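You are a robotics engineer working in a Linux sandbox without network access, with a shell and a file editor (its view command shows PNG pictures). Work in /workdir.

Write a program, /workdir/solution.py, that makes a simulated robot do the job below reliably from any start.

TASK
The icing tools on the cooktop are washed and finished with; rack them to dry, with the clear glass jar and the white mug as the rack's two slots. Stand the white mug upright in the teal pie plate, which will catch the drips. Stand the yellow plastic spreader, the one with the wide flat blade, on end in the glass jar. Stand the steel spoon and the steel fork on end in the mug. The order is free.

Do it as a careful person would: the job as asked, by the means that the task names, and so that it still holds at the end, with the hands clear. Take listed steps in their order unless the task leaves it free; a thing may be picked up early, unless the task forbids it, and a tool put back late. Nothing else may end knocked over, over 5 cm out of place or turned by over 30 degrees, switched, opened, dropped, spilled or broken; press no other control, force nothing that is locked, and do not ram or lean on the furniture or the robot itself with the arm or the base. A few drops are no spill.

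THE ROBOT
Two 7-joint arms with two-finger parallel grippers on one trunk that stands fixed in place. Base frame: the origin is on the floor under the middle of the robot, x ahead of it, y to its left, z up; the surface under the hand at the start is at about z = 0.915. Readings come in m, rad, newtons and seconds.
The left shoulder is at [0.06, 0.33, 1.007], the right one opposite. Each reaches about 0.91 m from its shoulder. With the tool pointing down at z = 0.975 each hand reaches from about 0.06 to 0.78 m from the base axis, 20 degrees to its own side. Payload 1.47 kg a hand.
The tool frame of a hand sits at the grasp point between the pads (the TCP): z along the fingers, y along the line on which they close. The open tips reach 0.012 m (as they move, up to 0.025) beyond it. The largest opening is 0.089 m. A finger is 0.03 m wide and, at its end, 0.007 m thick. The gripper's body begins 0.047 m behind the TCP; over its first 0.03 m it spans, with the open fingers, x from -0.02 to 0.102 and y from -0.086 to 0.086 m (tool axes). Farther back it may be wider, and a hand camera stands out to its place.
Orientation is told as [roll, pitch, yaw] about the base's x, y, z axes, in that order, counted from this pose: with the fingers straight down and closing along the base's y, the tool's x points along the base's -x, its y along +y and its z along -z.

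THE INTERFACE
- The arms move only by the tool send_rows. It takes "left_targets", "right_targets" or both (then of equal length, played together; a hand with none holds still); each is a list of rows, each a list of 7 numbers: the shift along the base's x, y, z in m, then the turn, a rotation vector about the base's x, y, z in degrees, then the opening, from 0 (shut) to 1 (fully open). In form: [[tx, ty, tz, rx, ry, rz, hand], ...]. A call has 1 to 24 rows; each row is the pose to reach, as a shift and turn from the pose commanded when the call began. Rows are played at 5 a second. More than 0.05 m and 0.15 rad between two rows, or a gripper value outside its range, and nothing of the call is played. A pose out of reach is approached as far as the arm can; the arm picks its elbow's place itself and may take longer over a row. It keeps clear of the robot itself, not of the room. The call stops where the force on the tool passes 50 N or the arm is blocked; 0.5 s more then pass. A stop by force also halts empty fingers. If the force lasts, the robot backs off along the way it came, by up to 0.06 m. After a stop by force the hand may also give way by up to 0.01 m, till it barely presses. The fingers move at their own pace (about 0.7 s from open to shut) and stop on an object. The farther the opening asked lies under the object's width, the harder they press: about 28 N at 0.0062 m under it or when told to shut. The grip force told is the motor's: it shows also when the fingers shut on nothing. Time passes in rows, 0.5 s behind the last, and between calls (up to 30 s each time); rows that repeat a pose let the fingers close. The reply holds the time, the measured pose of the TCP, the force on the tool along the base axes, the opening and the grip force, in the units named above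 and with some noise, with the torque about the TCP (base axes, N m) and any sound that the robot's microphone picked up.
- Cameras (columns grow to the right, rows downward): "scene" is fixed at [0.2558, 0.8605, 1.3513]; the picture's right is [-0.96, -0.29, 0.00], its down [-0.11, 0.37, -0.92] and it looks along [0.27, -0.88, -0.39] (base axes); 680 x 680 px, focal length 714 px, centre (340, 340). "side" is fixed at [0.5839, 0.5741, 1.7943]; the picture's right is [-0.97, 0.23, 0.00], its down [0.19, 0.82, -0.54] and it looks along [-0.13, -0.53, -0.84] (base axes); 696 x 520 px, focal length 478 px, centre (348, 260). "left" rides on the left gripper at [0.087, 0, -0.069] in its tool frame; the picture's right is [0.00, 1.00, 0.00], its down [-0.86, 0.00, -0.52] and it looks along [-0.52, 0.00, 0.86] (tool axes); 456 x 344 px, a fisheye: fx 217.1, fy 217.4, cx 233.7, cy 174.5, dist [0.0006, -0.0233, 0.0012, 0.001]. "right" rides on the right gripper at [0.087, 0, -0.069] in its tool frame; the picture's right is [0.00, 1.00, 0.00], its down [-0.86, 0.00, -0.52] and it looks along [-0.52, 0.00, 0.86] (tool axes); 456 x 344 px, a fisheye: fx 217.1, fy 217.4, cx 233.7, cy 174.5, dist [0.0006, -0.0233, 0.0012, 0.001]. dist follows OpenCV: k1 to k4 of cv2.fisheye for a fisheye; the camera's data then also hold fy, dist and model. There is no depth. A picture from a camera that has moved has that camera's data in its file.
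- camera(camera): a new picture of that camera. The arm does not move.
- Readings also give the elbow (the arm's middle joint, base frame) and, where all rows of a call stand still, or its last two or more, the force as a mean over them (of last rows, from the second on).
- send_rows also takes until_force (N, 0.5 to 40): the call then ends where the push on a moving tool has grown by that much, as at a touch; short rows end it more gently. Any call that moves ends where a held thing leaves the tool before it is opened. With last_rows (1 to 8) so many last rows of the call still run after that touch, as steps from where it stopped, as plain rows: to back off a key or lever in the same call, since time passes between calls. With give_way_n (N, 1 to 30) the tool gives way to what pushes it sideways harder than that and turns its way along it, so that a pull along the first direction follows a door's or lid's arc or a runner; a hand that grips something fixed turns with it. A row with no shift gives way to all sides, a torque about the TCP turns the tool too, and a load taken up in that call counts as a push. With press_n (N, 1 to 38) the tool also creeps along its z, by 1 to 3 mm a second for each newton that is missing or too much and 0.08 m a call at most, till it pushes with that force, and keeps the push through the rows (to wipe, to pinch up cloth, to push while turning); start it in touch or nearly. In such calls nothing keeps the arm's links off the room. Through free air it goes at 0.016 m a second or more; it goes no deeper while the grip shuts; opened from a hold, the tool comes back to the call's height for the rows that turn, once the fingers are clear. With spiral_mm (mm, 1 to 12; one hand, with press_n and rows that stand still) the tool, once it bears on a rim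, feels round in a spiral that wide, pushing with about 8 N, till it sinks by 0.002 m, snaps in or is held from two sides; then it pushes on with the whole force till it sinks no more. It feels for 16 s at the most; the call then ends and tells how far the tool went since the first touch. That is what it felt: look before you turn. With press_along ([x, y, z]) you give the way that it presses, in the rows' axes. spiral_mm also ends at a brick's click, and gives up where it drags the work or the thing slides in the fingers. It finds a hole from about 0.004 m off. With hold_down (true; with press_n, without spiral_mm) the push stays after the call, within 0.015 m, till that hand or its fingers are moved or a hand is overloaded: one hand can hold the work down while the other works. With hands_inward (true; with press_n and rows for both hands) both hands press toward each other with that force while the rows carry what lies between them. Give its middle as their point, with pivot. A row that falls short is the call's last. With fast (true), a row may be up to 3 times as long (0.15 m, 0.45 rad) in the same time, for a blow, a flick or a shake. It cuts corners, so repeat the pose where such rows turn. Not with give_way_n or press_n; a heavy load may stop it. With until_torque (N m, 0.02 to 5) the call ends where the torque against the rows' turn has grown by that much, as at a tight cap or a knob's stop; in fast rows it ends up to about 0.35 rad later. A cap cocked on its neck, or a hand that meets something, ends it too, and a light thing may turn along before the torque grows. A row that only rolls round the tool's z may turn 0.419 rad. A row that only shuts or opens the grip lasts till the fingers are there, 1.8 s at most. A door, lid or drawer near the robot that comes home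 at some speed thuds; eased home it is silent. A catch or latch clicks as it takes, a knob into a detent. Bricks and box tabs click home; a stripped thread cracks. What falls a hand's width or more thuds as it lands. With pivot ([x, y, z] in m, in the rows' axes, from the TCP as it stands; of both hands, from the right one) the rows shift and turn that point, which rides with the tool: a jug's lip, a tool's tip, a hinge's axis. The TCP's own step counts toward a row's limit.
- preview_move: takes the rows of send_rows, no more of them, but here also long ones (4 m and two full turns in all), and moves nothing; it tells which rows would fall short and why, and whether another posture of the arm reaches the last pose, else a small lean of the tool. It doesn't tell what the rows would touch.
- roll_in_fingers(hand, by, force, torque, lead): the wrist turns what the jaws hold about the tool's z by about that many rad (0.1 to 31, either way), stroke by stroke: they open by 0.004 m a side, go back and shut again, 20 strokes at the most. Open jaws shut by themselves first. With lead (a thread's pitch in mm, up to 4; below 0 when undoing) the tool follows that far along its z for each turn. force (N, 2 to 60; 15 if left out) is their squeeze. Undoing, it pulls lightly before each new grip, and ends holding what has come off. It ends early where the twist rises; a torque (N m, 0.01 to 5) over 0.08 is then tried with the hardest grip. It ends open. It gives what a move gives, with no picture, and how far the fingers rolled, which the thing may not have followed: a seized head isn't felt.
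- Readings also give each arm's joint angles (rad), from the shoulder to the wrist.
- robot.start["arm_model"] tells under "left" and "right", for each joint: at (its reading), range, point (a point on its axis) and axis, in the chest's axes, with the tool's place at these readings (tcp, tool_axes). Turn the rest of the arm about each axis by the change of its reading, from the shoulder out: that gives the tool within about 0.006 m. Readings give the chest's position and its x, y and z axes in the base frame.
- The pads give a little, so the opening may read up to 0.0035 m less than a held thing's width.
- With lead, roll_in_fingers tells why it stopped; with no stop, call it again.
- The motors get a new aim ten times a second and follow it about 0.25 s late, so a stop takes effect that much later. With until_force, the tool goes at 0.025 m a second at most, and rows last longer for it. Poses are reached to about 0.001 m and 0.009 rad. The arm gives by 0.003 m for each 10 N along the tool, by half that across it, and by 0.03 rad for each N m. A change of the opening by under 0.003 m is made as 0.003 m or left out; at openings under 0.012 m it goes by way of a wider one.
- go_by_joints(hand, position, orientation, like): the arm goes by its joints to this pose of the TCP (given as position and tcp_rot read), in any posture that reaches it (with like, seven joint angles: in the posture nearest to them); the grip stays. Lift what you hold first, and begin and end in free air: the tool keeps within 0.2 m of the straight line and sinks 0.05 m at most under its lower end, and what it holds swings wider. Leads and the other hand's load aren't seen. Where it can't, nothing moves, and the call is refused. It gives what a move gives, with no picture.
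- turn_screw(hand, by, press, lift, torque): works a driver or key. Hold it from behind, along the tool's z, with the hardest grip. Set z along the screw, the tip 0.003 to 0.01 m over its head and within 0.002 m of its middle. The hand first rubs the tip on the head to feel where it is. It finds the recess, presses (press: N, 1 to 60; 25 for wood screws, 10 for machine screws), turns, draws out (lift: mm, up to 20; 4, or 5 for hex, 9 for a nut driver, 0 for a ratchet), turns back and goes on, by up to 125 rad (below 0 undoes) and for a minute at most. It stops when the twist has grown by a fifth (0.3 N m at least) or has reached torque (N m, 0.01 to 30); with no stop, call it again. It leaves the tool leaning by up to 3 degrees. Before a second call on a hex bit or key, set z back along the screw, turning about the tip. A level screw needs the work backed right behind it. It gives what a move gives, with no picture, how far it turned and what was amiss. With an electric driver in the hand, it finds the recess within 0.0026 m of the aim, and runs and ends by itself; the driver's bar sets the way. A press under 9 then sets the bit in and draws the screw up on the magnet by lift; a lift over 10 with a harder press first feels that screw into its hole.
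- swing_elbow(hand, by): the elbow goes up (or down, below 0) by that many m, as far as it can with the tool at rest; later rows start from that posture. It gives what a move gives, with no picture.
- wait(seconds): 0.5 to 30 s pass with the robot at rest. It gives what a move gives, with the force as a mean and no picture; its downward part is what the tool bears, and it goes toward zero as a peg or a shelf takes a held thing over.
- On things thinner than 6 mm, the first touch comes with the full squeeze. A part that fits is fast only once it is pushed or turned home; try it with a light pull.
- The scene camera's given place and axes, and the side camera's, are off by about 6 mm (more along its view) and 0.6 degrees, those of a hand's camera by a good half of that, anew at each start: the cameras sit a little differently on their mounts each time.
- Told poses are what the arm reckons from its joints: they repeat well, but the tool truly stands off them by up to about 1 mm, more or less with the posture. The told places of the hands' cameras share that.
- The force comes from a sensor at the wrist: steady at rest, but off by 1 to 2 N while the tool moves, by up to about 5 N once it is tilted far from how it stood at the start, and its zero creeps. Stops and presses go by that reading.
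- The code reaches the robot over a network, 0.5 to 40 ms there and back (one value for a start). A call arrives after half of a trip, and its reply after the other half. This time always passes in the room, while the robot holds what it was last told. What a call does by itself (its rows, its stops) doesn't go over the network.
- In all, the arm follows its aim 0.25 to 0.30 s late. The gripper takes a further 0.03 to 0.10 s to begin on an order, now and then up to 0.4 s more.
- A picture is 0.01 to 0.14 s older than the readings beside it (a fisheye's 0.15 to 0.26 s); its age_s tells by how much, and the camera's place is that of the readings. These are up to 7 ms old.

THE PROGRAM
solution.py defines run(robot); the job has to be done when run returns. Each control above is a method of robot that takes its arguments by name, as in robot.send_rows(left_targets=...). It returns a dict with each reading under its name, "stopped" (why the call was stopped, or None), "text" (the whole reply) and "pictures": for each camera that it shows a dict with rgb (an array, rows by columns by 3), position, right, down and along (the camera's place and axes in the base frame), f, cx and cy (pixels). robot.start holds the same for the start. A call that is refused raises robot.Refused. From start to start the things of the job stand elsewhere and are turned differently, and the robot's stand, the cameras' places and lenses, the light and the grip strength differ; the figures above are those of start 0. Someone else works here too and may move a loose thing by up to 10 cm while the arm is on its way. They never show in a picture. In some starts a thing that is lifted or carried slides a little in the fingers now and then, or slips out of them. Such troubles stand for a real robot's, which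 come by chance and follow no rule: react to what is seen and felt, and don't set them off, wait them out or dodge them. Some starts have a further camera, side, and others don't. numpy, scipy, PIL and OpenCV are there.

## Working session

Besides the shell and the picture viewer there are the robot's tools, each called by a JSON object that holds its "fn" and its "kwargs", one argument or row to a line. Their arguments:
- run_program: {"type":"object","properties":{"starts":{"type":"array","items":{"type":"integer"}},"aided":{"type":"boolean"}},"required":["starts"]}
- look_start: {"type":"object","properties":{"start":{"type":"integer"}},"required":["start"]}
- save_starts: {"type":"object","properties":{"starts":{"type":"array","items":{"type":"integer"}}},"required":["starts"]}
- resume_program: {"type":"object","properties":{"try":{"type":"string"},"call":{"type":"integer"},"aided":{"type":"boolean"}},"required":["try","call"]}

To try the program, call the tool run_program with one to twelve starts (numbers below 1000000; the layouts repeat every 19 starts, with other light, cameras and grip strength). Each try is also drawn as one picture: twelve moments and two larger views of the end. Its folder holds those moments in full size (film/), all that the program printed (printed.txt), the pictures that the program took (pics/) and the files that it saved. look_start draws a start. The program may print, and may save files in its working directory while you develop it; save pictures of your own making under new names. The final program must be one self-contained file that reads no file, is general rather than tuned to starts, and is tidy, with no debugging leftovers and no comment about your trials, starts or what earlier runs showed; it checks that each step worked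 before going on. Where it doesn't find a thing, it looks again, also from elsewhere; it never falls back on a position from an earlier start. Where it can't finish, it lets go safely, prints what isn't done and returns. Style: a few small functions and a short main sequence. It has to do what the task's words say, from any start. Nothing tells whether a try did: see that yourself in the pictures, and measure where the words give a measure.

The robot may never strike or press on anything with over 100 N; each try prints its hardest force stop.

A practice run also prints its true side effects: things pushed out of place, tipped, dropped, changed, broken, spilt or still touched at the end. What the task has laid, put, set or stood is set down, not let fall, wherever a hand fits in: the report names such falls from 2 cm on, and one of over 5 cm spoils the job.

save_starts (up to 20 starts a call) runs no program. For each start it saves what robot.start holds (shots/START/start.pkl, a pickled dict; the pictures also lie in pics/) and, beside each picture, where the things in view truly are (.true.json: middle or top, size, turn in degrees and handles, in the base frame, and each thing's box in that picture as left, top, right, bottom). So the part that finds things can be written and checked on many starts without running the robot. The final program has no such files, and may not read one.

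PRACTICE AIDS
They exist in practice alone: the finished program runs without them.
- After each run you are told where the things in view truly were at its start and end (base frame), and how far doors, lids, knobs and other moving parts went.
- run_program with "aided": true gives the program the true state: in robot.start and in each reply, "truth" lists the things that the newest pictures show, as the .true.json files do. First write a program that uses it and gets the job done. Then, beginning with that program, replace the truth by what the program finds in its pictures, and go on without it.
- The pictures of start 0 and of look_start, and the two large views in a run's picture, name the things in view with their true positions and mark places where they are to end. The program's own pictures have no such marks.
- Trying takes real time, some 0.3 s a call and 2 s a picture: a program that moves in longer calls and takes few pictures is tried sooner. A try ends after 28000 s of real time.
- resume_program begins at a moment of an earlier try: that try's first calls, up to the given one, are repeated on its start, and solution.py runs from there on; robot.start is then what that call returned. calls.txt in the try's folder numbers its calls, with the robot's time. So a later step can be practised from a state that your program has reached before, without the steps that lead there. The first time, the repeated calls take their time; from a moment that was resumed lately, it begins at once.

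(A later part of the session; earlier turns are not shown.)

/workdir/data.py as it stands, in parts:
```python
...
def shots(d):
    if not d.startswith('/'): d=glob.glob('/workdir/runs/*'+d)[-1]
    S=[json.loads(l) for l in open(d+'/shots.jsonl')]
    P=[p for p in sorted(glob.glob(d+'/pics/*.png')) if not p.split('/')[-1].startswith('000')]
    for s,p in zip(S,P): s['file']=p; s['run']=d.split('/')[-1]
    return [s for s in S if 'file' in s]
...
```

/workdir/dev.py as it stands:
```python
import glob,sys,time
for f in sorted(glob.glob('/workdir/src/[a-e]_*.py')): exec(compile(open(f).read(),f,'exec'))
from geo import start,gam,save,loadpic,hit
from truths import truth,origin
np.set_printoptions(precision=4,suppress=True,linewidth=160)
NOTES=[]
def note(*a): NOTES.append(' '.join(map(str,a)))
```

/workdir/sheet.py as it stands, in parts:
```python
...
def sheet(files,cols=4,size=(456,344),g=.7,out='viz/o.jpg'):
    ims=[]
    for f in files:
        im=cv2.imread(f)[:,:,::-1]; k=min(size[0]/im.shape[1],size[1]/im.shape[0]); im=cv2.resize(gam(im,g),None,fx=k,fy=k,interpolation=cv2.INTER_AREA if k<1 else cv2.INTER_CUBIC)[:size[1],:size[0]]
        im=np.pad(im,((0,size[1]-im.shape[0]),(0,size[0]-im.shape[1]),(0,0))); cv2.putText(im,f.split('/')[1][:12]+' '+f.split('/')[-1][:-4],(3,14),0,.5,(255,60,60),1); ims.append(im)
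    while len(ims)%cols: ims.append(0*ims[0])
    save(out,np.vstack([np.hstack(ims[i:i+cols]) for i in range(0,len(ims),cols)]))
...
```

```bash
cd /workdir && grep -E "leant|blocked|PRINT|ERR|REFUSED|standing" runs/016*/log.txt | cut -c1-170; cat t_stand.py t_stand2.py
```

```text
runs/016_start1004/log.txt:      ERR spreader [-5.  1. -0.]
runs/016_start1004/log.txt:standing spreader 0.38
runs/016_start1004/log.txt:standing fork 0.47
runs/016_start1004/log.txt:PRINT With the spoon: the spoon slipped out.
runs/016_start1004/log.txt:standing spoon 0.34
runs/016_start1004/log.txt:standing spreader 0.27
runs/016_start1004/log.txt:standing fork 0.15
runs/016_start1004/log.txt:standing fork 0.40
runs/016_start1004/log.txt:standing spoon 0.53
runs/016_start2001/log.txt:standing spreader 0.51
runs/016_start2001/log.txt:standing fork 0.28
runs/016_start2001/log.txt:standing spoon 0.32
runs/016_start2001/log.txt:standing spreader 0.25
runs/016_start2001/log.txt:standing fork 0.23
runs/016_start2001/log.txt:standing spoon 0.20
runs/016_start2002/log.txt:PRINT With the spreader: the spreader slipped out.
runs/016_start2002/log.txt:standing spreader 0.41
runs/016_start2002/log.txt:standing fork 0.45
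runs/016_start2002/log.txt:standing spoon 0.40
runs/016_start2002/log.txt:standing spreader 0.28
runs/016_start2002/log.txt:standing fork 0.21
runs/016_start2002/log.txt:standing spoon 0.19
runs/016_start2003/log.txt:PRINT With the spreader: the spreader slipped out.
runs/016_start2003/log.txt:REFUSED it found no way there; nothing moved {'hand': 'right', 'position': [0.4364070198456823, -0.07946686058017263, 1.2781776565913545], 'ori
runs/016_start2003/log.txt:standing spreader 0.51
runs/016_start2003/log.txt:standing fork 0.60
runs/016_start2003/log.txt:standing spoon 0.64
runs/016_start2003/log.txt:standing spreader 0.36
runs/016_start2003/log.txt:standing fork 0.21
runs/016_start2003/log.txt:standing spoon 0.20
runs/016_start2004/log.txt:standing spreader 0.38
runs/016_start2004/log.txt:standing fork 0.08
runs/016_start2004/log.txt:standing fork -0.01
runs/016_start2004/log.txt:standing fork 0.09
runs/016_start2004/log.txt:standing fork -0.15
runs/016_start2004/log.txt:standing fork -0.24
runs/016_start2004/log.txt:PRINT With the fork: the fork is not to be found.
runs/016_start2004/log.txt:standing spoon 0.15
runs/016_start2004/log.txt:standing spoon 0.21
runs/016_start2004/log.txt:standing spreader 0.29
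runs/016_start2004/log.txt:standing fork 0.11
runs/016_start2004/log.txt:standing fork 0.06
runs/016_start2004/log.txt:standing fork -0.08
runs/016_start2004/log.txt:standing fork 0.22
runs/016_start2004/log.txt:standing spoon 0.30
runs/016_start2005/log.txt:      ERR spreader [-6. -0. -0.]
runs/016_start2005/log.txt:      ERR spreader [-6. -1.  0.]
runs/016_start2005/log.txt:standing spreader 0.41
runs/016_start2005/log.txt:standing fork 0.09
runs/016_start2005/log.txt:standing fork 0.05
runs/016_start2005/log.txt:standing fork 0.10
runs/016_start2005/log.txt:standing fork -0.09
runs/016_start2005/log.txt:standing fork -0.33
runs/016_start2005/log.txt:PRINT With the fork: the fork is not to be found.
runs/016_start2005/log.txt:standing spoon 0.07
runs/016_start2005/log.txt:standing spoon -0.06
runs/016_start2005/log.txt:standing spoon -0.04
runs/016_start2005/log.txt:standing spoon 0.08
runs/016_start2005/log.txt:standing spoon 0.03
runs/016_start2005/log.txt:PRINT With the spoon: the spoon is not to be found.
runs/016_start2005/log.txt:standing spreader 0.19
runs/016_start2005/log.txt:standing fork 0.06
runs/016_start2005/log.txt:standing fork 0.10
runs/016_start2005/log.txt:standing fork 0.09
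runs/016_start2005/log.txt:standing fork 0.15
runs/016_start2005/log.txt:standing spoon 0.27
runs/016_start2006/log.txt:      ERR plate [ 5. -1.  0.]
runs/016_start2006/log.txt:      ERR mug [-2.  0. -6.]
runs/016_start2006/log.txt:standing spreader 0.44
runs/016_start2006/log.txt:REFUSED it found no way there; nothing moved {'hand': 'left', 'position': [0.6784371513184143, 0.11082230008868234, 1.1853610735565707], 'orien
runs/016_start2006/log.txt:standing fork 0.30
runs/016_start2006/log.txt:standing spoon 0.25
runs/016_start2006/log.txt:standing spreader 0.26
runs/016_start2006/log.txt:standing fork 0.06
runs/016_start2006/log.txt:standing fork 0.40
runs/016_start2006/log.txt:standing spoon 0.32
runs/016_start2007/log.txt:standing spreader 0.36
runs/016_start2007/log.txt:standing fork 0.13
runs/016_start2007/log.txt:standing fork 0.21
runs/016_start2007/log.txt:standing spoon 0.37
runs/016_start2007/log.txt:standing spreader 0.27
runs/016_start2007/log.txt:standing fork 0.15
runs/016_start2007/log.txt:standing spoon 0.10
runs/016_start2007/log.txt:standing spoon 0.24
runs/016_start2008/log.txt:PRINT With the spreader: the spreader is not between the fingers.
runs/016_start2008/log.txt:      ERR spreader [-5.  1.  0.]
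runs/016_start2008/log.txt:standing spreader 0.42
runs/016_start2008/log.txt:standing fork 0.11
runs/016_start2008/log.txt:standing fork 0.27
runs/016_start2008/log.txt:REFUSED it found no way there; nothing moved {'hand': 'left', 'position': [0.568369564679385, 0.09026417155805595, 1.1860018063466644], 'orient
runs/016_start2008/log.txt:standing spoon 0.20
runs/016_start2008/log.txt:standing spreader 0.20
runs/016_start2008/log.txt:standing fork 0.13
runs/016_start2008/log.txt:standing fork 0.31
runs/016_start2008/log.txt:standing spoon 0.34
runs/016_start2009/log.txt:standing spreader 0.32
runs/016_start2009/log.txt:standing fork 0.28
runs/016_start2009/log.txt:      ERR mug [ 2.  1. -6.]
runs/016_start2009/log.txt:standing spoon 0.24
runs/016_start2009/log.txt:standing spreader 0.19
runs/016_start2009/log.txt:standing fork 0.13
runs/016_start2009/log.txt:standing fork 0.40
runs/016_start2009/log.txt:standing spoon 0.49
runs/016_start2016/log.txt:PRINT With the mug: the mug is not between the fingers.
runs/016_start2016/log.txt:REFUSED it found no way there; nothing moved {'hand': 'right', 'position': [0.5899177931438944, 0.16932625289042774, 1.3055226784766796], 'orie
runs/016_start2016/log.txt:REFUSED it found no way there; nothing moved {'hand': 'right', 'position': [0.5494425126128699, -0.0475300946509485, 1.254999995418107], 'orien
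runs/016_start2016/log.txt:standing spreader 0.42
runs/016_start2016/log.txt:standing fork 0.30
runs/016_start2016/log.txt:      ERR spoon [ -4.  -8. -10.]
runs/016_start2016/log.txt:standing spoon 0.40
runs/016_start2016/log.txt:standing spreader 0.31
runs/016_start2016/log.txt:standing fork 0.10
runs/016_start2016/log.txt:standing fork 0.42
runs/016_start2016/log.txt:standing spoon 0.42
runs/016_start2017/log.txt:PRINT With the spreader: the spreader is not between the fingers.
runs/016_start2017/log.txt:standing spreader 0.46
runs/016_start2017/log.txt:standing fork 0.36
runs/016_start2017/log.txt:standing spoon 0.52
runs/016_start2017/log.txt:standing spreader 0.24
runs/016_start2017/log.txt:standing fork 0.18
runs/016_start2017/log.txt:standing spoon 0.20
import sys,os,pickle
os.environ['OMP_NUM_THREADS']='1'
from dev import *
from data import *
# sets of views of the mug in the plate, with how many tools stand in it
def cases():
    out=[]
    for d in runs():
        if d.split('/')[-1][:3] not in('011','012','013'): continue
        S=shots(d); 
        for i,s in enumerate(S):
            T=s['truth']
            if not all(k in T for k in('mug','pie plate','fork','spoon')): continue
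            if any(a['held'] for a in s['arms'].values()): continue
            if np.linalg.norm(np.subtract(T['mug']['centre'],T['pie plate']['centre'])[:2])>.04: continue
            inside=[n for n in('fork','spoon') if T[n]['centre'][2]>.98 and np.linalg.norm(np.subtract(T[n]['centre'],T['pie plate']['centre'])[:2])<.06]
            v=cview(s); m=tpose('mug',T['mug'])
            if v.shows(m.pos+np.array([[0,0,.095],[0,0,.16]]),troom(s).fixed).min()<.5 or np.linalg.norm(v.pose.pos-m.pos)>.42: continue
            out.append((s,inside))
    return out
if __name__=='__main__':
    C=cases(); pickle.dump(C,open('stand_cases.pkl','wb')); print(len(C),[sum(len(c[1])==k for c in C) for k in range(3)])
import sys,os,pickle,itertools
os.environ['OMP_NUM_THREADS']='1'
from dev import *
from data import *
C=pickle.load(open('stand_cases.pkl','rb'))
def judge2(views, marks, look, near, shapes, mouth):
    tint, contrast, trust, clutter = look
    W=[]
    for view in views:
        eye = near.inverse().carry(view.pose.pos[None])[0]
        image, blur = view.tinted(tint, near.pos)
        slopes = np.dstack([*np.gradient(image * np.float32(2.5 * blur))[::-1], view.free])
        weight = min(1, 0.25 / np.linalg.norm(eye)) ** 2 * view.unhidden(near.carry(marks[:, :3]), shapes)
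        W.append((view,slopes,weight))
    def evidence(poses):
        out=[]
        for view, slopes, weight in W:
            points, further = poses.carry(marks[:, :3]), poses.carry(marks[:, :3] + 0.001 * marks[:, 3:6])
            eye = poses.inverse().carry(view.pose.pos[None]) - marks[:, :3]
            on_edge = np.ones(points.shape[:2],bool)
            if mouth is not None:
                share = (mouth[2] - points[..., 2:]) / (view.pose.pos[2] - points[..., 2:])
                on_edge &= (share[...,0] < 0) | (np.linalg.norm(points + share * (view.pose.pos - points) - mouth, axis=-1) < 0.035)
            ahead = (view.pixels(further) - view.pixels(points)) @ [1, 1j]
            inward = -1j * np.where(marks[:, 5] ** 2 > 0.9, 1, np.sign(eye[..., 2])) * ahead / (np.abs(ahead) + 1e-6)
            seen = view.sample(slopes, points)
            fit = agreement(edge_terms(seen[..., :2] @ [1, 1j], contrast), inward, trust)
            out.append(((fit - clutter) * seen[..., 2] * on_edge) @ weight / on_edge.sum(1))
        return np.sum(out,0)
    return evidence
F=OUTLINES['fork']
V={'now':(OUTLINES['handle'],LOOKS['handle'],0),
   'neck':(F[F[:,0]<.03],(GREY,.04,0,.3),1),
   'neck.02':(F[F[:,0]<.03],(GREY,.02,0,.3),1),
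   'all':(F,(GREY,.04,0,.3),1),
   'all.25':(F,(GREY,.04,0,.25),1)}
groups=[(k,[c[0] for c in g]) for k,g in itertools.groupby(C,lambda c:(c[0]['run'],tuple(c[1])))]
part=int(sys.argv[1])
for (run,inside),S in groups[part::2]:
    s=S[-1]; room=troom(s); mug=room.poses['mug']; views=[cview(x) for x in S]
    row=f'{len(inside)} {run} n={len(S)}'
    tries=ways_to_stand('fork',mug.pos+.006*UP); tip=-FOOT['fork'][None]
    if inside: c=np.array(s['truth']['fork']['centre']); d=unit((c-mug.pos)*[1,1,0])
    else: d=heading(np.array(float(number(run))))
    tries=tries[np.linalg.norm((tries.carry(tip)[:,0]-mug.pos-.03*d)[:,:2],axis=1)<.06]
    for k,(marks,look,m) in V.items():
        sh=room.without(['top','jar','plate','spoon','fork','spreader']+(['mug'] if m else []))
        row+=' | '+k
        for n in sorted({min(2,len(S)),min(3,len(S)),min(6,len(S))}):
            seen=judge2(views[:n],marks,look,tries[0],sh,mug.pos+.095*UP if m else None)
            sc=np.concatenate([seen(tries[j:j+1000]) for j in range(0,len(tries.pos),1000)])
            row+=' %.2f'%refine(seen,tries[sc.argmax()],[0.001, 0.002, 0.002, 0.2, 0.02, 0.02])[1]
    print(row,flush=True)
```

```bash
cd /workdir && cat data.py dev.py sheet.py lg.py src/z_log.py; ls runs/016_start2005 runs/016_start2005/pics | head -80
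```

```text
"""Recorded pictures with truth."""
import json,glob
import numpy as np
from geo import loadpic
NAMES = {'mug': 'mug', 'plate': 'pie plate', 'jar': 'glass jar', 'spreader': 'plastic spreader', 'spoon': 'spoon', 'fork': 'fork'}
def runs(): return [d for d in sorted(glob.glob('/workdir/runs/*')) if glob.glob(d+'/shots.jsonl')]
def shots(d):
    if not d.startswith('/'): d=glob.glob('/workdir/runs/*'+d)[-1]
    S=[json.loads(l) for l in open(d+'/shots.jsonl')]
    P=[p for p in sorted(glob.glob(d+'/pics/*.png')) if not p.split('/')[-1].startswith('000')]
    for s,p in zip(S,P): s['file']=p; s['run']=d.split('/')[-1]
    return [s for s in S if 'file' in s]
def view(s):
    v=loadpic(s['file'])
    if s['camera'] in ('left','right'): v['gap']=s['arms'][s['camera']]['gap']
    return v
def mk(s):
    from dev import View
    return View(loadpic(s['file']),s['camera'],s['arms'][s['camera']]['gap'])
def first_views(d,n=5):
    from dev import View
    V=[View(loadpic(d+f'/pics/000_{k}.png'),k,.0888) for k in('left','right')]
    return V+[mk(s) for s in [s for s in shots(d) if s['tag']=='survey' and s['camera']!='scene'][:n]]
def number(d): return int(d.split('start')[-1])
import functools
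def tpose(name,t):
    from dev import Pose,turned,heading
    yaw = np.radians(t['yaw']) if name not in ('plate', 'jar') else 0.0
    pos = np.array([*t['centre'][:2], t['foot_top_z'][0]])
    if name == 'mug': pos -= .018 * heading(yaw)
    return Pose(pos, turned(yaw))
@functools.cache
def calib(d):
    from dev import find_cooktop,calibrate
    V=first_views(d); from truths import origin; return calibrate(V,origin(number(d))+.003)
def cview(s):
    """calibrated view with blockers"""
    from dev import Arm,Pose,ball_shapes,Room,BALLS
    v=mk(s); v.pose=v.pose@calib('/workdir/runs/'+s['run'])[0][s['camera']]; B=[]
    for side,a in s['arms'].items():
        arm=Arm.__new__(Arm); arm.side=side; arm.q=np.array(a['q']); arm.gap=a['gap']; arm.held=a['held']; arm.hold=Pose(a['hold'][0],np.array(a['hold'][1])) if a['held'] else Pose([0,0,0])
        sh=arm.shapes(0)
        if side!=s['camera']: B+=list(sh[:29])
    v.blockers=B; return v
def troom(s):
    from dev import Room
    r=Room(); r.set_origin(calib('/workdir/runs/'+s['run'])[1]); held=[a['held'] for a in s['arms'].values()]
    for n,k in NAMES.items():
        if k in s['truth'] and n not in held and s['truth'][k]['tilt']<20: r.put(n,tpose(n,s['truth'][k]))
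    return r
def err(p,t):
    d=t.rot.T@(p.pos-t.pos)*1000; R=t.rot.T@p.rot
    return d[0],d[1],np.degrees(np.arctan2(R[1,0],R[0,0]))

def eyes_at(s):
    """Eyes in the recorded state, with true poses."""
    from dev import Eyes,Arm,Pose
    e=Eyes.__new__(Eyes); e.room=troom(s); e.doubtful=set(); e.arms=[]
    for side,a in s['arms'].items():
        arm=Arm.__new__(Arm); arm.side=side; arm.q=np.array(a['q']); arm.gap=a['gap']; arm.held=a['held']; arm.hold=Pose(a['hold'][0],np.array(a['hold'][1])) if a['held'] else Pose([0,0,0])
        arm.at=Pose(a['pos'],np.array(a['rot'])); arm.room=e.room; e.arms.append(arm)
    e.arms[0].other,e.arms[1].other=e.arms[1],e.arms[0]
    return e
import glob,sys,time
for f in sorted(glob.glob('/workdir/src/[a-e]_*.py')): exec(compile(open(f).read(),f,'exec'))
from geo import start,gam,save,loadpic,hit
from truths import truth,origin
np.set_printoptions(precision=4,suppress=True,linewidth=160)
NOTES=[]
def note(*a): NOTES.append(' '.join(map(str,a)))
import sys,glob
from geo import *
def sheet(files,cols=4,size=(456,344),g=.7,out='viz/o.jpg'):
    ims=[]
    for f in files:
        im=cv2.imread(f)[:,:,::-1]; k=min(size[0]/im.shape[1],size[1]/im.shape[0]); im=cv2.resize(gam(im,g),None,fx=k,fy=k,interpolation=cv2.INTER_AREA if k<1 else cv2.INTER_CUBIC)[:size[1],:size[0]]
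        im=np.pad(im,((0,size[1]-im.shape[0]),(0,size[0]-im.shape[1]),(0,0))); cv2.putText(im,f.split('/')[1][:12]+' '+f.split('/')[-1][:-4],(3,14),0,.5,(255,60,60),1); ims.append(im)
    while len(ims)%cols: ims.append(0*ims[0])
    save(out,np.vstack([np.hstack(ims[i:i+cols]) for i in range(0,len(ims),cols)]))
if __name__=='__main__':
    d=glob.glob('runs/'+sys.argv[1]+'*')[0]; fs=sorted(glob.glob(d+'/pics/*.png'))
    sheet([fs[int(i)] for i in sys.argv[2:]])
import sys,re,glob
# python3 lg.py RUNDIR [from [to]] : compact log
d=glob.glob('runs/*'+sys.argv[1])[-1]; a=int(sys.argv[2]) if len(sys.argv)>2 else 0; b=int(sys.argv[3]) if len(sys.argv)>3 else 9999
n=0; last=None
for l in open(d+'/log.txt'):
    l=l.rstrip(); m=re.match(r'  (\d+) ',l)
    if m: n=int(m.group(1))
    if not a<=n<=b: continue
    if 'inhand' in l:
        k=re.search(r'mm (\[.*?\])',l).group(1); v=[int(x) for x in k[1:-1].split()]
        if last and max(abs(x-y) for x,y in zip(v,last))<2: continue
        last=v; print(l[5:]); continue
    if ' pic ' in l or (' go ' in l and 'dq' not in l and len(l)<85): continue
    if 'line' in l and len(sys.argv)<=2 and 'stopped' not in l and '[\'' not in l: continue
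    if l.startswith(('hover','meeting')) and len(sys.argv)<=2: continue
    print(re.sub(r'stopped in row \d+ \(\w+ hand\): |; the commanded pose.*','',l)[:170])


import builtins, json
def note(*a):
    with open("log.txt", "a") as f: builtins.print(*a, file=f)
def print(*a):
    note("PRINT", *a); builtins.print(*a)

class Spy:
    """Dev wrapper: logs calls, keeps the truth, and records it with each picture."""
    def __init__(self, robot):
        self.r, self.start, self.Refused, self.known, self.tag, self.arms, self.n = robot, robot.start, robot.Refused, {}, '', (), 0
        self.take(robot.start)
    def take(self, reply):
        for t in reply.get('truth') or []:
            if t['name'] not in ('mug', 'pie plate', 'glass jar', 'plastic spreader', 'spoon', 'fork'): continue
            old = self.known.get(t['name']); self.known[t['name']] = t
            arm = [a for a in self.arms if a.held and a.held in t['name']]
            if arm and 'left_position' in reply:
                a = arm[0]; at = Pose(reply[a.side + '_position'], Rotation.from_euler('xyz', reply[a.side + '_tcp_rot']).as_matrix() @ TOOL_DOWN)
                mid = {'mug': [.018, 0, .047], 'spreader': [0, 0, .008], 'spoon': [0, 0, .009], 'fork': [0, 0, .011]}[a.held]
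                d = at.inverse().carry(np.array([t['centre']]))[0] - a.hold.carry(np.array([mid]))[0]
                note('      inhand', a.held, 'off(tool) mm', (d * 1000).round().astype(int), 'tilt', t['tilt'], 'yaw', t['yaw'], 'z', t['foot_top_z'])
            elif not arm and old and (np.linalg.norm(np.subtract(old['centre'], t['centre'])) > .003):
                note('      MOVED', t['name'], old['centre'], '->', t['centre'], 'yaw', old['yaw'], t['yaw'], 'tilt', t['tilt'], t['foot_top_z'])
    def move(self, kind, side, reply, more=''):
        std = ("time", "left_", "right_", "chest", "left joints allow", "right joints allow", "stopped in", "truth")
        extra = [l[:150] for l in reply["text"].split("\n") if not l.startswith(std)]
        self.n += 1
        note(f"  {self.n} [{reply['time']:.1f}] {kind} {side[0]}", np.round(reply[side + "_position"], 3), "F", reply[side + "_contact_force"], "gap", reply[side + "_finger_gap"], more,
             (reply["stopped"] or "")[:120].replace("the force on the tool changed by as much as was asked", "TOUCH"), extra or "")
        self.take(reply); return reply
    def go_by_joints(self, **k):
        try: r = self.r.go_by_joints(**k)
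        except self.Refused as e: self.n += 1; note('REFUSED', e, k, [a.q.tolist() for a in self.arms]); raise
        d = np.abs(np.subtract(r[k['hand'] + '_joint angles'], k['like'])).max()
        return self.move('go', k['hand'], r, 'dq %.2f' % d if d > .12 else '')
    def send_rows(self, **k):
        return self.move('line', 'left' if 'left_targets' in k else 'right', self.r.send_rows(**k))
    def wait(self, **k):
        return self.move('wait', 'left', self.r.wait(**k))
    def camera(self, **k):
        r = self.r.camera(**k); self.n += 1; note(f'  {self.n} pic', k['camera'], self.tag); self.take(r)
        with open('shots.jsonl', 'a') as f:
            f.write(json.dumps(dict(n=self.n, camera=k['camera'], tag=self.tag, seen=[t['name'] for t in r.get('truth') or []], truth=self.known, 
                arms={a.side: dict(q=a.q.tolist(), gap=a.gap, pos=a.at.pos.tolist(), rot=a.at.rot.tolist(), held=a.held, hold=a.held and [a.hold.pos.tolist(), a.hold.rot.tolist()]) for a in self.arms})) + '\n')
        return r

NAMES = {'mug': 'mug', 'plate': 'pie plate', 'jar': 'glass jar', 'spreader': 'plastic spreader', 'spoon': 'spoon', 'fork': 'fork'}
def true_pose(name, t):
    yaw = np.radians(t['yaw']) if name not in ('plate', 'jar') else 0.0
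    pos = np.array([*t['centre'][:2], t['foot_top_z'][0]])
    if name == 'mug': pos -= .018 * heading(yaw)
    return Pose(pos, turned(yaw))
_run, _init, _put = run, Eyes.__init__, Room.put
SPY = []
def init(self, robot):
    _init(self, robot); robot.arms = self.arms
def put(self, name, pose):
    _put(self, name, pose); t = SPY[-1].known.get(NAMES[name])
    if t and t['tilt'] < 20:
        T = true_pose(name, t); d = T.inverse() @ pose; e = [*(d.pos[:2] * 1000), np.degrees(np.arctan2(d.rot[1, 0], d.rot[0, 0]))]
        if np.abs(e).max() > 4.5: note('      ERR', name, np.round(e))
Eyes.__init__, Room.put = init, put
def tagged(method, tag):
    f = getattr(Eyes, method)
    def g(self, *a, **k):
        SPY[-1].tag = tag + (' ' + a[0] if a and isinstance(a[0], str) else ''); return f(self, *a, **k)
    setattr(Eyes, method, g)
for m, t in (('get_bearings', 'survey'), ('where', 'search'), ('confirm', 'confirm'), ('check_hold', 'hold spreader'), ('racked', 'racked')): tagged(m, t)
def run(robot):
    SPY.append(Spy(robot)); _run(SPY[-1])
runs/016_start2005:
calls.txt
film
film.png
log.txt
pics
printed.txt
shots.jsonl
solution.py

runs/016_start2005/pics:
000_left.json
000_left.png
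000_right.json
000_right.png
000_scene.json
000_scene.png
000_side.json
000_side.png
003_right.json
003_right.png
006_left.json
006_left.png
010_left.json
010_left.png
015_right.json
015_right.png
019_right.json
019_right.png
022_left.json
022_left.png
029_right.json
029_right.png
033_right.json
033_right.png
040_right.json
040_right.png
041_left.json
041_left.png
045_right.json
045_right.png
046_left.json
046_left.png
049_right.json
049_right.png
050_left.json
050_left.png
057_left.json
057_left.png
060_left.json
060_left.png
070_left.json
070_left.png
071_right.json
071_right.png
083_right.json
083_right.png
084_left.json
084_left.png
089_right.json
089_right.png
090_left.json
090_left.png
093_right.json
093_right.png
094_left.json
094_left.png
100_left.json
100_left.png
104_left.json
104_left.png
111_left.json
111_left.png
112_right.json
112_right.png
115_left.json
115_left.png
116_right.json
116_right.png
120_left.json
```

```bash
cd /workdir && cat src/a_kin.py src/b_move.py
```

```text
"""Racks the icing tools: the mug in the pie plate, the spreader in the jar, the spoon and the fork in the mug.

The hands' cameras find the kitchen by its burner rings and the things by their outlines. The arms are kept off
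everything by a model made of balls and blocks. Lengths are in metres, angles in radians."""
import contextlib
import functools

import cv2
import numpy as np
from scipy import ndimage
from scipy.optimize import least_squares
from scipy.spatial.transform import Rotation

# ---------------------------------------------------------------- the arms

UP = np.array([0.0, 0.0, 1.0])
TOOL_DOWN = np.diag([-1.0, 1.0, -1.0])
SHOULDER = {"left": np.array([0.06, 0.33, 1.007]), "right": np.array([0.06, -0.33, 1.007])}
MIRROR = {"left": -1.0, "right": 1.0}
# From each joint to the next, and from the last one to the TCP, with all joints at zero.
LINKS = np.array([[0, 0, 0], [0, 0, 0], [0.0525, 0, 0.293], [-0.0775, 0, 0.3425],
                  [0, 0, 0], [-0.076, 0, 0.097], [0, 0, 0.1498]])
JOINT_LOW = np.array([-3.05, -1.15, -3.05, -0.05, -3.05, -1.65, -3.05])
JOINT_HIGH = np.array([3.05, 2.05, 3.05, 3.15, 3.05, 3.10, 3.05])
STRAIGHT = 0.4  # the elbow's angle at full stretch
# Balls that cover the links: joint, place from that joint (y outward), radius.
ARM_BALLS = np.array([
    [1, 0, 0, 0, .09], [2, 0, 0, .11, .07], [2, 0, 0, .2, .055], [3, 0, -.025, 0, .068],
    [3, 0, .092, 0, .068], [3, -.042, .085, .047, .055], [3, -.077, .07, .092, .055],
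    [3, -.077, 0, .117, .055], [3, -.077, 0, .187, .05], [4, 0, .045, -.105, .045],
    [4, 0, .065, -.055, .042], [4, 0, .05, 0, .068], [5, 0, -.02, 0, .055],
    [5, -.076, 0, 0, .054], [5, -.076, 0, .065, .048]])
# Balls that cover the gripper, its camera and, last, the fingers: place in the tool frame, radius, and
# how far each moves along y with the opening.
HAND_BALLS = np.array(
    [[0, 0, -.155, .046, 0], [-.04, 0, -.098, .031, 0], [.092, 0, -.074, .022, 0], [.06, 0, -.103, .018, 0]]
    + [[0, s * y, z, radius, s * spread]
       for y, z, radius, spread in ((.018, -.115, .04, 0), (.022, -.075, .032, 0), (.04, -.052, .02, .3),
                                    (.01, -.02, .016, .5), (.004, .008, .015, .5))
       for s in (1, -1)])
OWN_BALLS = len(ARM_BALLS) + len(HAND_BALLS)


def unit(v):
    return v / np.linalg.norm(v, axis=-1, keepdims=True)


def heading(angle):
    return np.stack([np.cos(angle), np.sin(angle), np.zeros_like(angle)], -1)


def apply(rot, v):
    return np.einsum("...ij,...j->...i", rot, v)


def mesh(*axes):
    """Every combination of the values, as one array for each axis."""
    return [a.ravel() for a in np.meshgrid(*axes, indexing="ij")]


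def turned(yaw):
    return Rotation.from_rotvec(np.multiply.outer(yaw, UP)).as_matrix()


def tool_axes(yaw, tilt, roll=0.0):
    """Tool axes that lean toward the heading yaw, with the camera on the side away from it."""
    angles = np.stack(np.broadcast_arrays(yaw, roll, -tilt), -1)
    return Rotation.from_euler("ZXY", angles).as_matrix() @ TOOL_DOWN


class Pose:
    """One place with its axes, or many of them."""

    def __init__(self, pos, rot=np.eye(3)):
        self.pos, self.rot = np.asarray(pos, float), rot

    def __matmul__(self, other):
        return Pose(self.pos + apply(self.rot, other.pos), self.rot @ other.rot)

    def __getitem__(self, index):
        return Pose(self.pos[index], self.rot[index])

    def __add__(self, shift):
        return Pose(self.pos + shift, self.rot)

    def inverse(self):
        back = self.rot.swapaxes(-1, -2)
        return Pose(-apply(back, self.pos), back)

    def carry(self, points):
        """Where points (m, 3) of this frame are."""
        return self.pos[..., None, :] + points @ self.rot.swapaxes(-1, -2)

    def near(self, other, distance, angle):
        return (np.linalg.norm(self.pos - other.pos) < distance
                and Rotation.from_matrix(self.rot @ other.rot.T).magnitude() < angle)


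def chain(side, q):
    """Axes and places of the seven joints and of the tool, for postures q (n, 7)."""
    rot, place = np.tile(np.eye(3), (len(q), 1, 1)), np.tile(SHOULDER[side], (len(q), 1))
    rots, places = [], []
    for j in range(7):
        a, b = (2, 0) if j % 2 else (0, 1)
        angle = q[:, j, None] * (1 if j % 2 else MIRROR[side])
        c, s, old, rot = np.cos(angle), np.sin(angle), rot, rot.copy()
        rot[..., a], rot[..., b] = c * old[..., a] + s * old[..., b], c * old[..., b] - s * old[..., a]
        rots.append(rot)
        places.append(place)
        place = place + rot @ LINKS[j]
    return np.stack(rots + [rot * [-1, -1, 1]], 1), np.stack(places + [place], 1)


def tool_pose(side, q):
    rots, places = chain(side, q)
    return Pose(places[:, 7], rots[:, 7])


def leeway(side, q):
    """Roughly how far the arm is from the end of a joint, from full stretch, and from the wrist being over the
    shoulder, where it may flip to another posture."""
    wrist = chain(side, q)[1][:, 4] - SHOULDER[side]
    joints = np.minimum(np.minimum(q - JOINT_LOW, JOINT_HIGH - q).min(1), q[:, 3] - STRAIGHT)
    return np.minimum.reduce([joints / 4, wrist[:, 0] - 0.03, np.hypot(wrist[:, 0], wrist[:, 1]) - 0.11])


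def solve_joints(side, goal, q, steps=40):
    """Postures nearest to q that reach the tool poses, and whether each does."""
    for _ in range(steps):
        rots, places = chain(side, q)
        turn = Rotation.from_matrix(goal.rot @ rots[:, 7].swapaxes(1, 2)).as_rotvec()
        error = np.concatenate([goal.pos - places[:, 7], 0.3 * turn], 1)
        axes = np.stack([rots[:, j, :, 1] if j % 2 else MIRROR[side] * rots[:, j, :, 2] for j in range(7)], 1)
        jac = np.concatenate([np.cross(axes, places[:, 7:] - places[:, :7]), 0.3 * axes], 2)
        step = (jac @ np.linalg.solve(jac.swapaxes(1, 2) @ jac + 2e-4 * np.eye(6), error[..., None]))[..., 0]
        q = q + step / np.maximum(1, np.abs(step).max(1, keepdims=True) / 0.4)
        q[:, ::2] = (q[:, ::2] + np.pi) % (2 * np.pi) - np.pi
    return q, (leeway(side, q) > 0.02) & (np.linalg.norm(error, axis=1) < 5e-4)


# ---------------------------------------------------------------- the room

TOP = 0.915


def block(low, high, pad=0.0):
    """An obstacle: middle, half sizes, radius of its upright edges, padding all round."""
    low, high = np.array(low, float), np.array(high, float)
    return [*(low + high) / 2, *(high - low) / 2, 0.0, pad]


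def column(xy, radius, bottom, top):
    return [xy[0], xy[1], (bottom + top) / 2, 0, 0, (top - bottom) / 2, radius, 0.0]


def ball_shapes(middles, radii):
    return np.c_[middles, np.zeros((len(middles), 4)), radii]


# The fixed things around the cooktop, from the axis of the mixer's bowl.
COOKTOP = np.array([[-.305, -.24], [.27, .515]])
KITCHEN = np.array([
    block([-.31, -.24, 0], [.37, .52, TOP]),            # range
    block([-.39, -.24, 0], [0, .52, .87]),              # oven handle
    block([.27, -.24, 0], [.40, .52, 1.18]),            # backguard and knobs
    block([.37, -1, 0], [1, 1, 3]),                     # wall
    block([-.05, .61, 0], [1, 1, 3]),                   # pillar
    block([-.505, -1.2, 0], [.4, -.395, 2]),            # fridge
    block([-.556, -.43, 0], [-.5, -.397, 2]),           # fridge handles
    [.055, 0, .93, .075, 0, .017, .09, 0],              # mixer foot
    column([0, 0], .085, TOP, 1.0),                     # mixer bowl
    column([0, 0], .104, 1.0, 1.11),
    column([.17, 0], .045, TOP, 1.2),                   # mixer post
    block([-.025, 0, 1.258], [.15, 0, 1.258], .07),     # mixer head
    block([-.09, -.01, 1.25], [0, .01, 1.27], .018),
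    block([.095, 0, 1.25], [.115, .08, 1.27], .012),    # speed dial
    column([0, 0], .035, 1.1, 1.2)])                    # whisk
ROBOT_STAND = np.array([column([-.1, 0], .04, 0, 3), block([-.2, -.5, 0], [.2, .5, .75])])

# A thing's x runs toward its handle, blade or head, and its z is zero on what it rests on.
# Columns that cover the vessels: place along x, radius, height.
COLUMNS = {"mug": [(0, .04, .097), (.055, .02, .09)], "plate": [(0, .092, .03)], "jar": [(0, .035, .136)]}
# Balls that cover what is carried.
SHAFT = [[x, 0, .007, .008] for x in np.linspace(-.088, .03, 8)]
BALLS = {
    "mug": np.array([[0, 0, .03, .046], [0, 0, .07, .046], [.055, 0, .05, .025]]),
    "spreader": np.array([[x, 0, .008, .015] for x in (-.078, -.056, -.034, -.012, .012)]
                         + [[x, s * y, .003, .014] for x, y in ((.035, .01), (.058, .018), (.08, .028))
                            for s in (1, -1)] + [[.08, 0, .003, .014]]),
    "spoon": np.array(SHAFT + [[.05, 0, .008, .016], [.074, 0, .008, .02]]),
    "fork": np.array(SHAFT + [[x, 0, .008, .014] for x in (.045, .065, .085)])}
# The ends that the tools are stood on.
FOOT = {"spreader": np.array([-.09, 0, .008]), "spoon": np.array([.094, 0, .014]), "fork": np.array([.0975, 0, .018])}


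def gaps(balls, radii, shapes):
    """The least gap between any ball and any shape, for each set of balls (n, m, 3)."""
    shapes = np.reshape(shapes, (-1, 8)).astype(np.float32)
    x, y, z = np.moveaxis(balls, -1, 0).astype(np.float32, order="C")
    least = np.full(x.shape, np.inf, np.float32)
    for mx, my, mz, hx, hy, hz, radius, pad in shapes:
        if hx or hy or hz:
            flat = np.sqrt(np.maximum(np.abs(x - mx) - hx, 0) ** 2 + np.maximum(np.abs(y - my) - hy, 0) ** 2) - radius
            high = np.abs(z - mz) - hz
            gap = np.sqrt(np.maximum(flat, 0) ** 2 + np.maximum(high, 0) ** 2) + np.minimum(np.maximum(flat, high), 0)
        else:
            gap = np.sqrt((x - mx) ** 2 + (y - my) ** 2 + (z - mz) ** 2)
        np.minimum(least, gap - pad, out=least)
    return (least - radii).min(1, initial=np.inf)


class Room:
    """Where the kitchen and the loose things are."""

    def __init__(self):
        self.origin, self.fixed, self.shapes, self.poses = None, None, {}, {}
        self.doubtful = {*COLUMNS, *BALLS}  # the things that have to be searched for
        self.fallen = set()  # the things that slipped out and were not taken up since

    def set_origin(self, xy):
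        self.origin = np.array([*xy, 0.0])
        kitchen = KITCHEN + np.r_[self.origin, np.zeros(5)]
        self.fixed, self.shapes["top"] = np.vstack([kitchen[1:], ROBOT_STAND]), kitchen[:1]

    def put(self, name, pose):
        self.poses[name] = pose
        self.doubtful.discard(name)
        if name in COLUMNS:
            self.shapes[name] = np.array([column(pose.pos + x * pose.rot[:, 0], radius, TOP, pose.pos[2] + height)
                                          for x, radius, height in COLUMNS[name]])
        else:
            self.shapes[name] = ball_shapes(pose.carry(BALLS[name][:, :3]), BALLS[name][:, 3])

    def forget(self, name):
        del self.poses[name], self.shapes[name]
        self.fallen.discard(name)

    def lose(self, name, last_pose):
        self.poses[name] = last_pose
        self.doubtful.add(name)
        self.fallen.add(name)

    def mug_in_plate(self):
        return np.linalg.norm(self.poses["mug"].pos - self.poses["plate"].pos) < 0.025

    def only(self, names):
        return [shape for name in names for shape in self.shapes.get(name, [])]

    def without(self, names):
        return [*self.fixed, *self.only(set(self.shapes) - set(names))]

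    def raised_top(self, height):
        return self.shapes["top"] + [0, 0, height, 0, 0, 0, 0, 0]


# ---------------------------------------------------------------- moving

FULL_WIDTH = 0.089
EMPTY_GAP = 0.0012


class Trouble(Exception):
    """A step did not work as planned."""


class DeadEnd(Trouble):
    """A trouble that trying again does not cure."""


@contextlib.contextmanager
def going_on():
    """Tell of a trouble and go on."""
    try:
        yield
    except Trouble as trouble:
        print(f"Going on, though {trouble}.")


class Arm:
    """One arm: its commanded pose, what it holds, and moves that keep it off the room."""

    def __init__(self, robot, side, room):
        self.robot, self.side, self.room = robot, side, room
        self.other, self.width = None, FULL_WIDTH
        self.held, self.hold = None, Pose([0, 0, 0])  # the thing in the fingers and its pose in the tool frame
        self.retreat = None  # where a straight approach began
        self.rng, self.variety = np.random.default_rng(0), 0.0  # variety: how much chance has a say in a choice
        self.read(robot.start)

    def read(self, reply, aim=None):
        self.q = np.array(reply[self.side + "_joint angles"])
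        self.gap = reply[self.side + "_finger_gap"]
        self.force = np.array(reply[self.side + "_contact_force"])
        self.at = Pose(reply[self.side + "_position"],
                       Rotation.from_euler("xyz", reply[self.side + "_tcp_rot"]).as_matrix() @ TOOL_DOWN)
        self.aim = self.at if aim is None or reply["stopped"] else aim
        if self.held and self.gap < EMPTY_GAP:
            lost, self.held = self.held, None
            self.room.lose(lost, self.at @ self.hold)
            raise Trouble(f"the {lost} slipped out")

    def balls(self, q, width=None):
        """Places (n, m, 3) and radii of the balls that cover arm, hand and load."""
        rots, places = chain(self.side, q)
        joints = ARM_BALLS[:, 0].astype(int)
        links = places[:, joints] + apply(rots[:, joints], ARM_BALLS[:, 1:4] * [1, -MIRROR[self.side], 1])
        width = np.reshape(self.gap if width is None else width, (-1, 1, 1))
        tool, load = Pose(places[:, 7], rots[:, 7]), BALLS.get(self.held, np.zeros((0, 4)))
        hand = tool.carry(HAND_BALLS[:, :3] + width * HAND_BALLS[:, 4:] * [0, 1, 0])
        balls = np.concatenate([links, hand, (tool @ self.hold).carry(load[:, :3])], 1)
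        return balls, np.concatenate([ARM_BALLS[:, 4], HAND_BALLS[:, 3], load[:, 3]])

    def shapes(self, pad=0.0):
        """The arm and then its load, as obstacles."""
        balls, radii = self.balls(self.q[None])
        return ball_shapes(balls[0], radii + pad)

    def clearance(self, q, width=None, skip=(), extra=()):
        """How far the postures keep from everything; fingers and load may touch the things in skip."""
        balls, radii = self.balls(q, width)
        body = OWN_BALLS - 4
        shoulder = ball_shapes(SHOULDER[self.side] - np.outer([0, .1], UP), [.07, .07])
        other = [] if "other arm" in skip else self.other.shapes(0.015)
        return np.minimum.reduce([gaps(balls, radii, [*self.room.without(skip), *other, *extra]),
                                  gaps(balls[:, 9:], radii[9:], shoulder),
                                  gaps(balls[:, :body], radii[:body], self.room.only(skip))])

    def postures(self, goals, tries=6):
        """Postures that reach the tool poses, and which pose each is for."""
        which = np.repeat(np.arange(len(goals.pos)), tries)
        toward = goals.pos[which] - SHOULDER[self.side]
        swivel = self.rng.normal(0, 0.6, len(which))
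        seeds = np.tile([0, 0.3, 0, 1.4, 0, 1.2, 0], (len(which), 1)).astype(float)
        seeds[:, 0] = MIRROR[self.side] * np.arctan2(toward[:, 1], toward[:, 0]) - swivel
        seeds[:, 2] = swivel
        seeds[:, 4:] += self.rng.normal(0, [0.8, 0.3, 2.0], (len(which), 3))
        seeds[::tries] = self.q
        q, ok = solve_joints(self.side, goals[which], seeds, 25)
        return q[ok], which[ok]

    def slide(self, q, shift, **how):
        """Where straight moves from the postures q end, and their least clearance on the way."""
        start, least = tool_pose(self.side, q), self.clearance(q, **how)
        steps = int(np.ceil(np.abs(shift).max() / 0.03))
        for step in range(steps):
            q, ok = solve_joints(self.side, start + shift * (step + 1) / steps, q, 5)
            least = np.where(ok, np.minimum(least, self.clearance(q, **how)), -1)
        return q, least

    @staticmethod
    def strain(q, clearance=1.0):
        """The cost of postures: a twisted or stretched arm, joints near their ends, little room."""
        cramped = (0.3 - np.minimum(q - JOINT_LOW, JOINT_HIGH - q)).clip(0).sum(1) + (0.8 - q[:, 3]).clip(0)
        tight = 85 * np.maximum(0.015 - clearance, 0) + 15 * np.maximum(0.04 - clearance, 0)
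        return 0.5 * (np.abs(q[:, 2]) - 0.7).clip(0) + 2 * cramped + tight

    def effort(self, q, clearance=1.0):
        return 0.3 * self.length(q, self.q) + self.strain(q, clearance)

    def ease(self, rests, grips, back, **how):
        """For each grip, the least strain of bringing the thing to any of the poses in which it may rest."""
        grip, rest = mesh(np.arange(len(grips.pos)), np.arange(len(rests.pos)))
        q, which = self.postures(rests[rest] @ grips[grip], 3)
        least = np.full(len(grips.pos), np.inf)
        if len(q):
            q, clearance = self.slide(q, back, **how)
            np.minimum.at(least, grip[which], self.strain(q, clearance - 0.01))
        return least

    @staticmethod
    def length(a, b):
        return np.linalg.norm((a - b) * [1.2, 1.5, 1, 1.2, 0.7, 0.7, 0.5], axis=-1)

    def bend(self, ends, corners, lack):
        """A short and low way between two postures, with corners that are bred to leave the most room."""
        mean, spread = np.linspace(*ends, corners + 2), np.zeros((corners + 2, 7))
        spread[1:-1] = self.rng.uniform(0.2, 0.6)
        for _ in range(14 if corners else 0):
            ways = self.rng.normal(mean, spread, (120, *mean.shape))
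            short = lack(ways, 18 // corners + 2, 0.035)
            cost = 100 * (short.max(1) + short.mean(1)) + 0.3 * self.length(ways[:, 1:], ways[:, :-1]).sum(1)
            cost += tool_pose(self.side, ways.reshape(-1, 7)).pos[:, 2].reshape(len(ways), -1).max(1)
            best = ways[np.argsort(cost)[:14]]
            mean, spread = best.mean(0), 0.3 * spread + 0.8 * best.std(0)
        return mean

    def route(self, goal):
        """Postures that lead from here to the goal without dipping, and with any load low over the cooktop."""
        ends = np.array([self.q, goal])
        height = gaps(*self.balls(ends), self.room.shapes["top"]).min()
        floor = self.room.raised_top(np.clip(height - 0.045, 0, 0.125))
        x, _, z = tool_pose(self.side, ends).pos.T
        front = min(*x, self.room.origin[0] - 0.24) - 0.05 if self.held else -1
        ceiling = max(*z, 1.2) + (0.11 if self.held else 0.3)

        def slack(q):
            x, _, z = tool_pose(self.side, q).pos.T
            return np.minimum.reduce([self.clearance(q, extra=floor), x - front, ceiling - z])

        def lack(ways, steps, wanted):
            q = np.linspace(ways[:, :-1], ways[:, 1:], steps, axis=2).reshape(-1, 7)
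            margin = (tight + 0.04 * np.linalg.norm(q[:, None] - ends, axis=2)).min(1).clip(None, wanted)
            corners = wanted - leeway(self.side, ways[:, 1:-1].reshape(-1, 7))
            return np.hstack([(margin - slack(q)).reshape(len(ways), -1), corners.reshape(len(ways), -1)]).clip(0)

        tight = slack(ends) - 0.002
        for corners in (0, 1, 1, 2, 2, 2, 3, 2, 3, 2, 3, 3):
            way = self.bend(ends, corners, lack)
            if not lack(way[None], 60, 0.02 if corners else 0.03).any():
                return way[1:]
        return None

    def go(self, way):
        """Travel by joints through the postures, in pieces short enough to keep to that way."""
        self.retreat = None
        for corner in way:
            pieces = int(np.ceil((np.abs(corner - self.q) * [1, 1.3, 1, 1.3, 1, 1, 0.4]).max() - 0.02))
            stops = np.linspace(self.q, corner, pieces + 1)[1:]
            for q in stops[leeway(self.side, stops) > 0.015]:
                self.step(q)

    def step(self, q, halvings=2):
        aim = tool_pose(self.side, q[None])[0]
        angles = Rotation.from_matrix(aim.rot @ TOOL_DOWN).as_euler("xyz")
        try:
            reply = self.robot.go_by_joints(hand=self.side, position=aim.pos.tolist(),
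                                            orientation=angles.tolist(), like=q.tolist())
        except self.robot.Refused as refusal:
            if not halvings:
                raise Trouble(f"the {self.side} arm refuses a move: {refusal}")
            for part in ((self.q + q) / 2, q):
                self.step(part, halvings - 1)
            return
        self.read(reply, aim)
        if reply["stopped"] or np.abs(self.q - q).max() > 0.6:
            raise Trouble(reply["stopped"] or f"the {self.side} arm took another posture")

    def hover(self, goals, back, cost, width=None, **how):
        """Stand off by back from the best of the tool poses, so that a straight move reaches it; tells which."""
        q, which = self.postures(goals)
        if len(q):
            width = np.broadcast_to(self.gap if width is None else width, cost.shape)[which]
            q, least = self.slide(q, np.broadcast_to(back, goals.pos.shape)[which], width=width, **how)
            total = cost[which] + self.effort(q, least) + self.variety * self.rng.random(len(cost))[which]
            ranked = [i for i in np.argsort(total) if least[i] > 0.003 and total[i] < np.inf]
            for i in ranked[:2] + ranked[2:12:5] + ranked[12:132:30]:
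                way = self.route(q[i])
                if way is not None:
                    note("hover", self.side, "clear %.3f cost %.2f total %.2f" % (least[i], cost[which[i]], total[i]), q[i].round(2), len(way))
                    self.go(way)
                    self.retreat = self.aim
                    return which[i]
        raise Trouble(f"the {self.side} arm finds no clear way")

    def line(self, aim, step=0.02, hold=0, **stops):
        """Move straight; tells whether a touch or a stop ended the move."""
        shift, turn = aim.pos - self.aim.pos, Rotation.from_matrix(aim.rot @ self.aim.rot.T).as_rotvec()
        count = int(min(24 - hold, max(np.linalg.norm(shift) / step, np.linalg.norm(turn) / 0.1) + 1))
        shares = np.minimum(np.arange(1, count + hold + 1) / count, 1)
        rows = [[*(s * shift), *np.degrees(s * turn), self.width / FULL_WIDTH] for s in shares]
        try:
            reply = self.robot.send_rows(**{self.side + "_targets": rows}, **stops)
        except self.robot.Refused as refusal:
            raise Trouble(f"the {self.side} arm refuses a move: {refusal}")
        self.read(reply, aim)
        return bool(reply["stopped"])

    def fingers(self, width):
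        """Open or shut the fingers; opening lets go."""
        if width != self.width:
            self.width, self.held = min(width, FULL_WIDTH), None
            self.line(self.aim, hold=2)
```

```bash
cd /workdir && python3 - <<'E'
from data import *
from sheet import sheet
fs=[]
for r in('016_start2005','016_start2004'):
    S=[s for s in shots(r) if s['tag']=='racked fork'][:6]
    fs+=[s['file'] for s in S]
sheet(fs,cols=3,size=(456,344))
E
```

```text
(no output)
```

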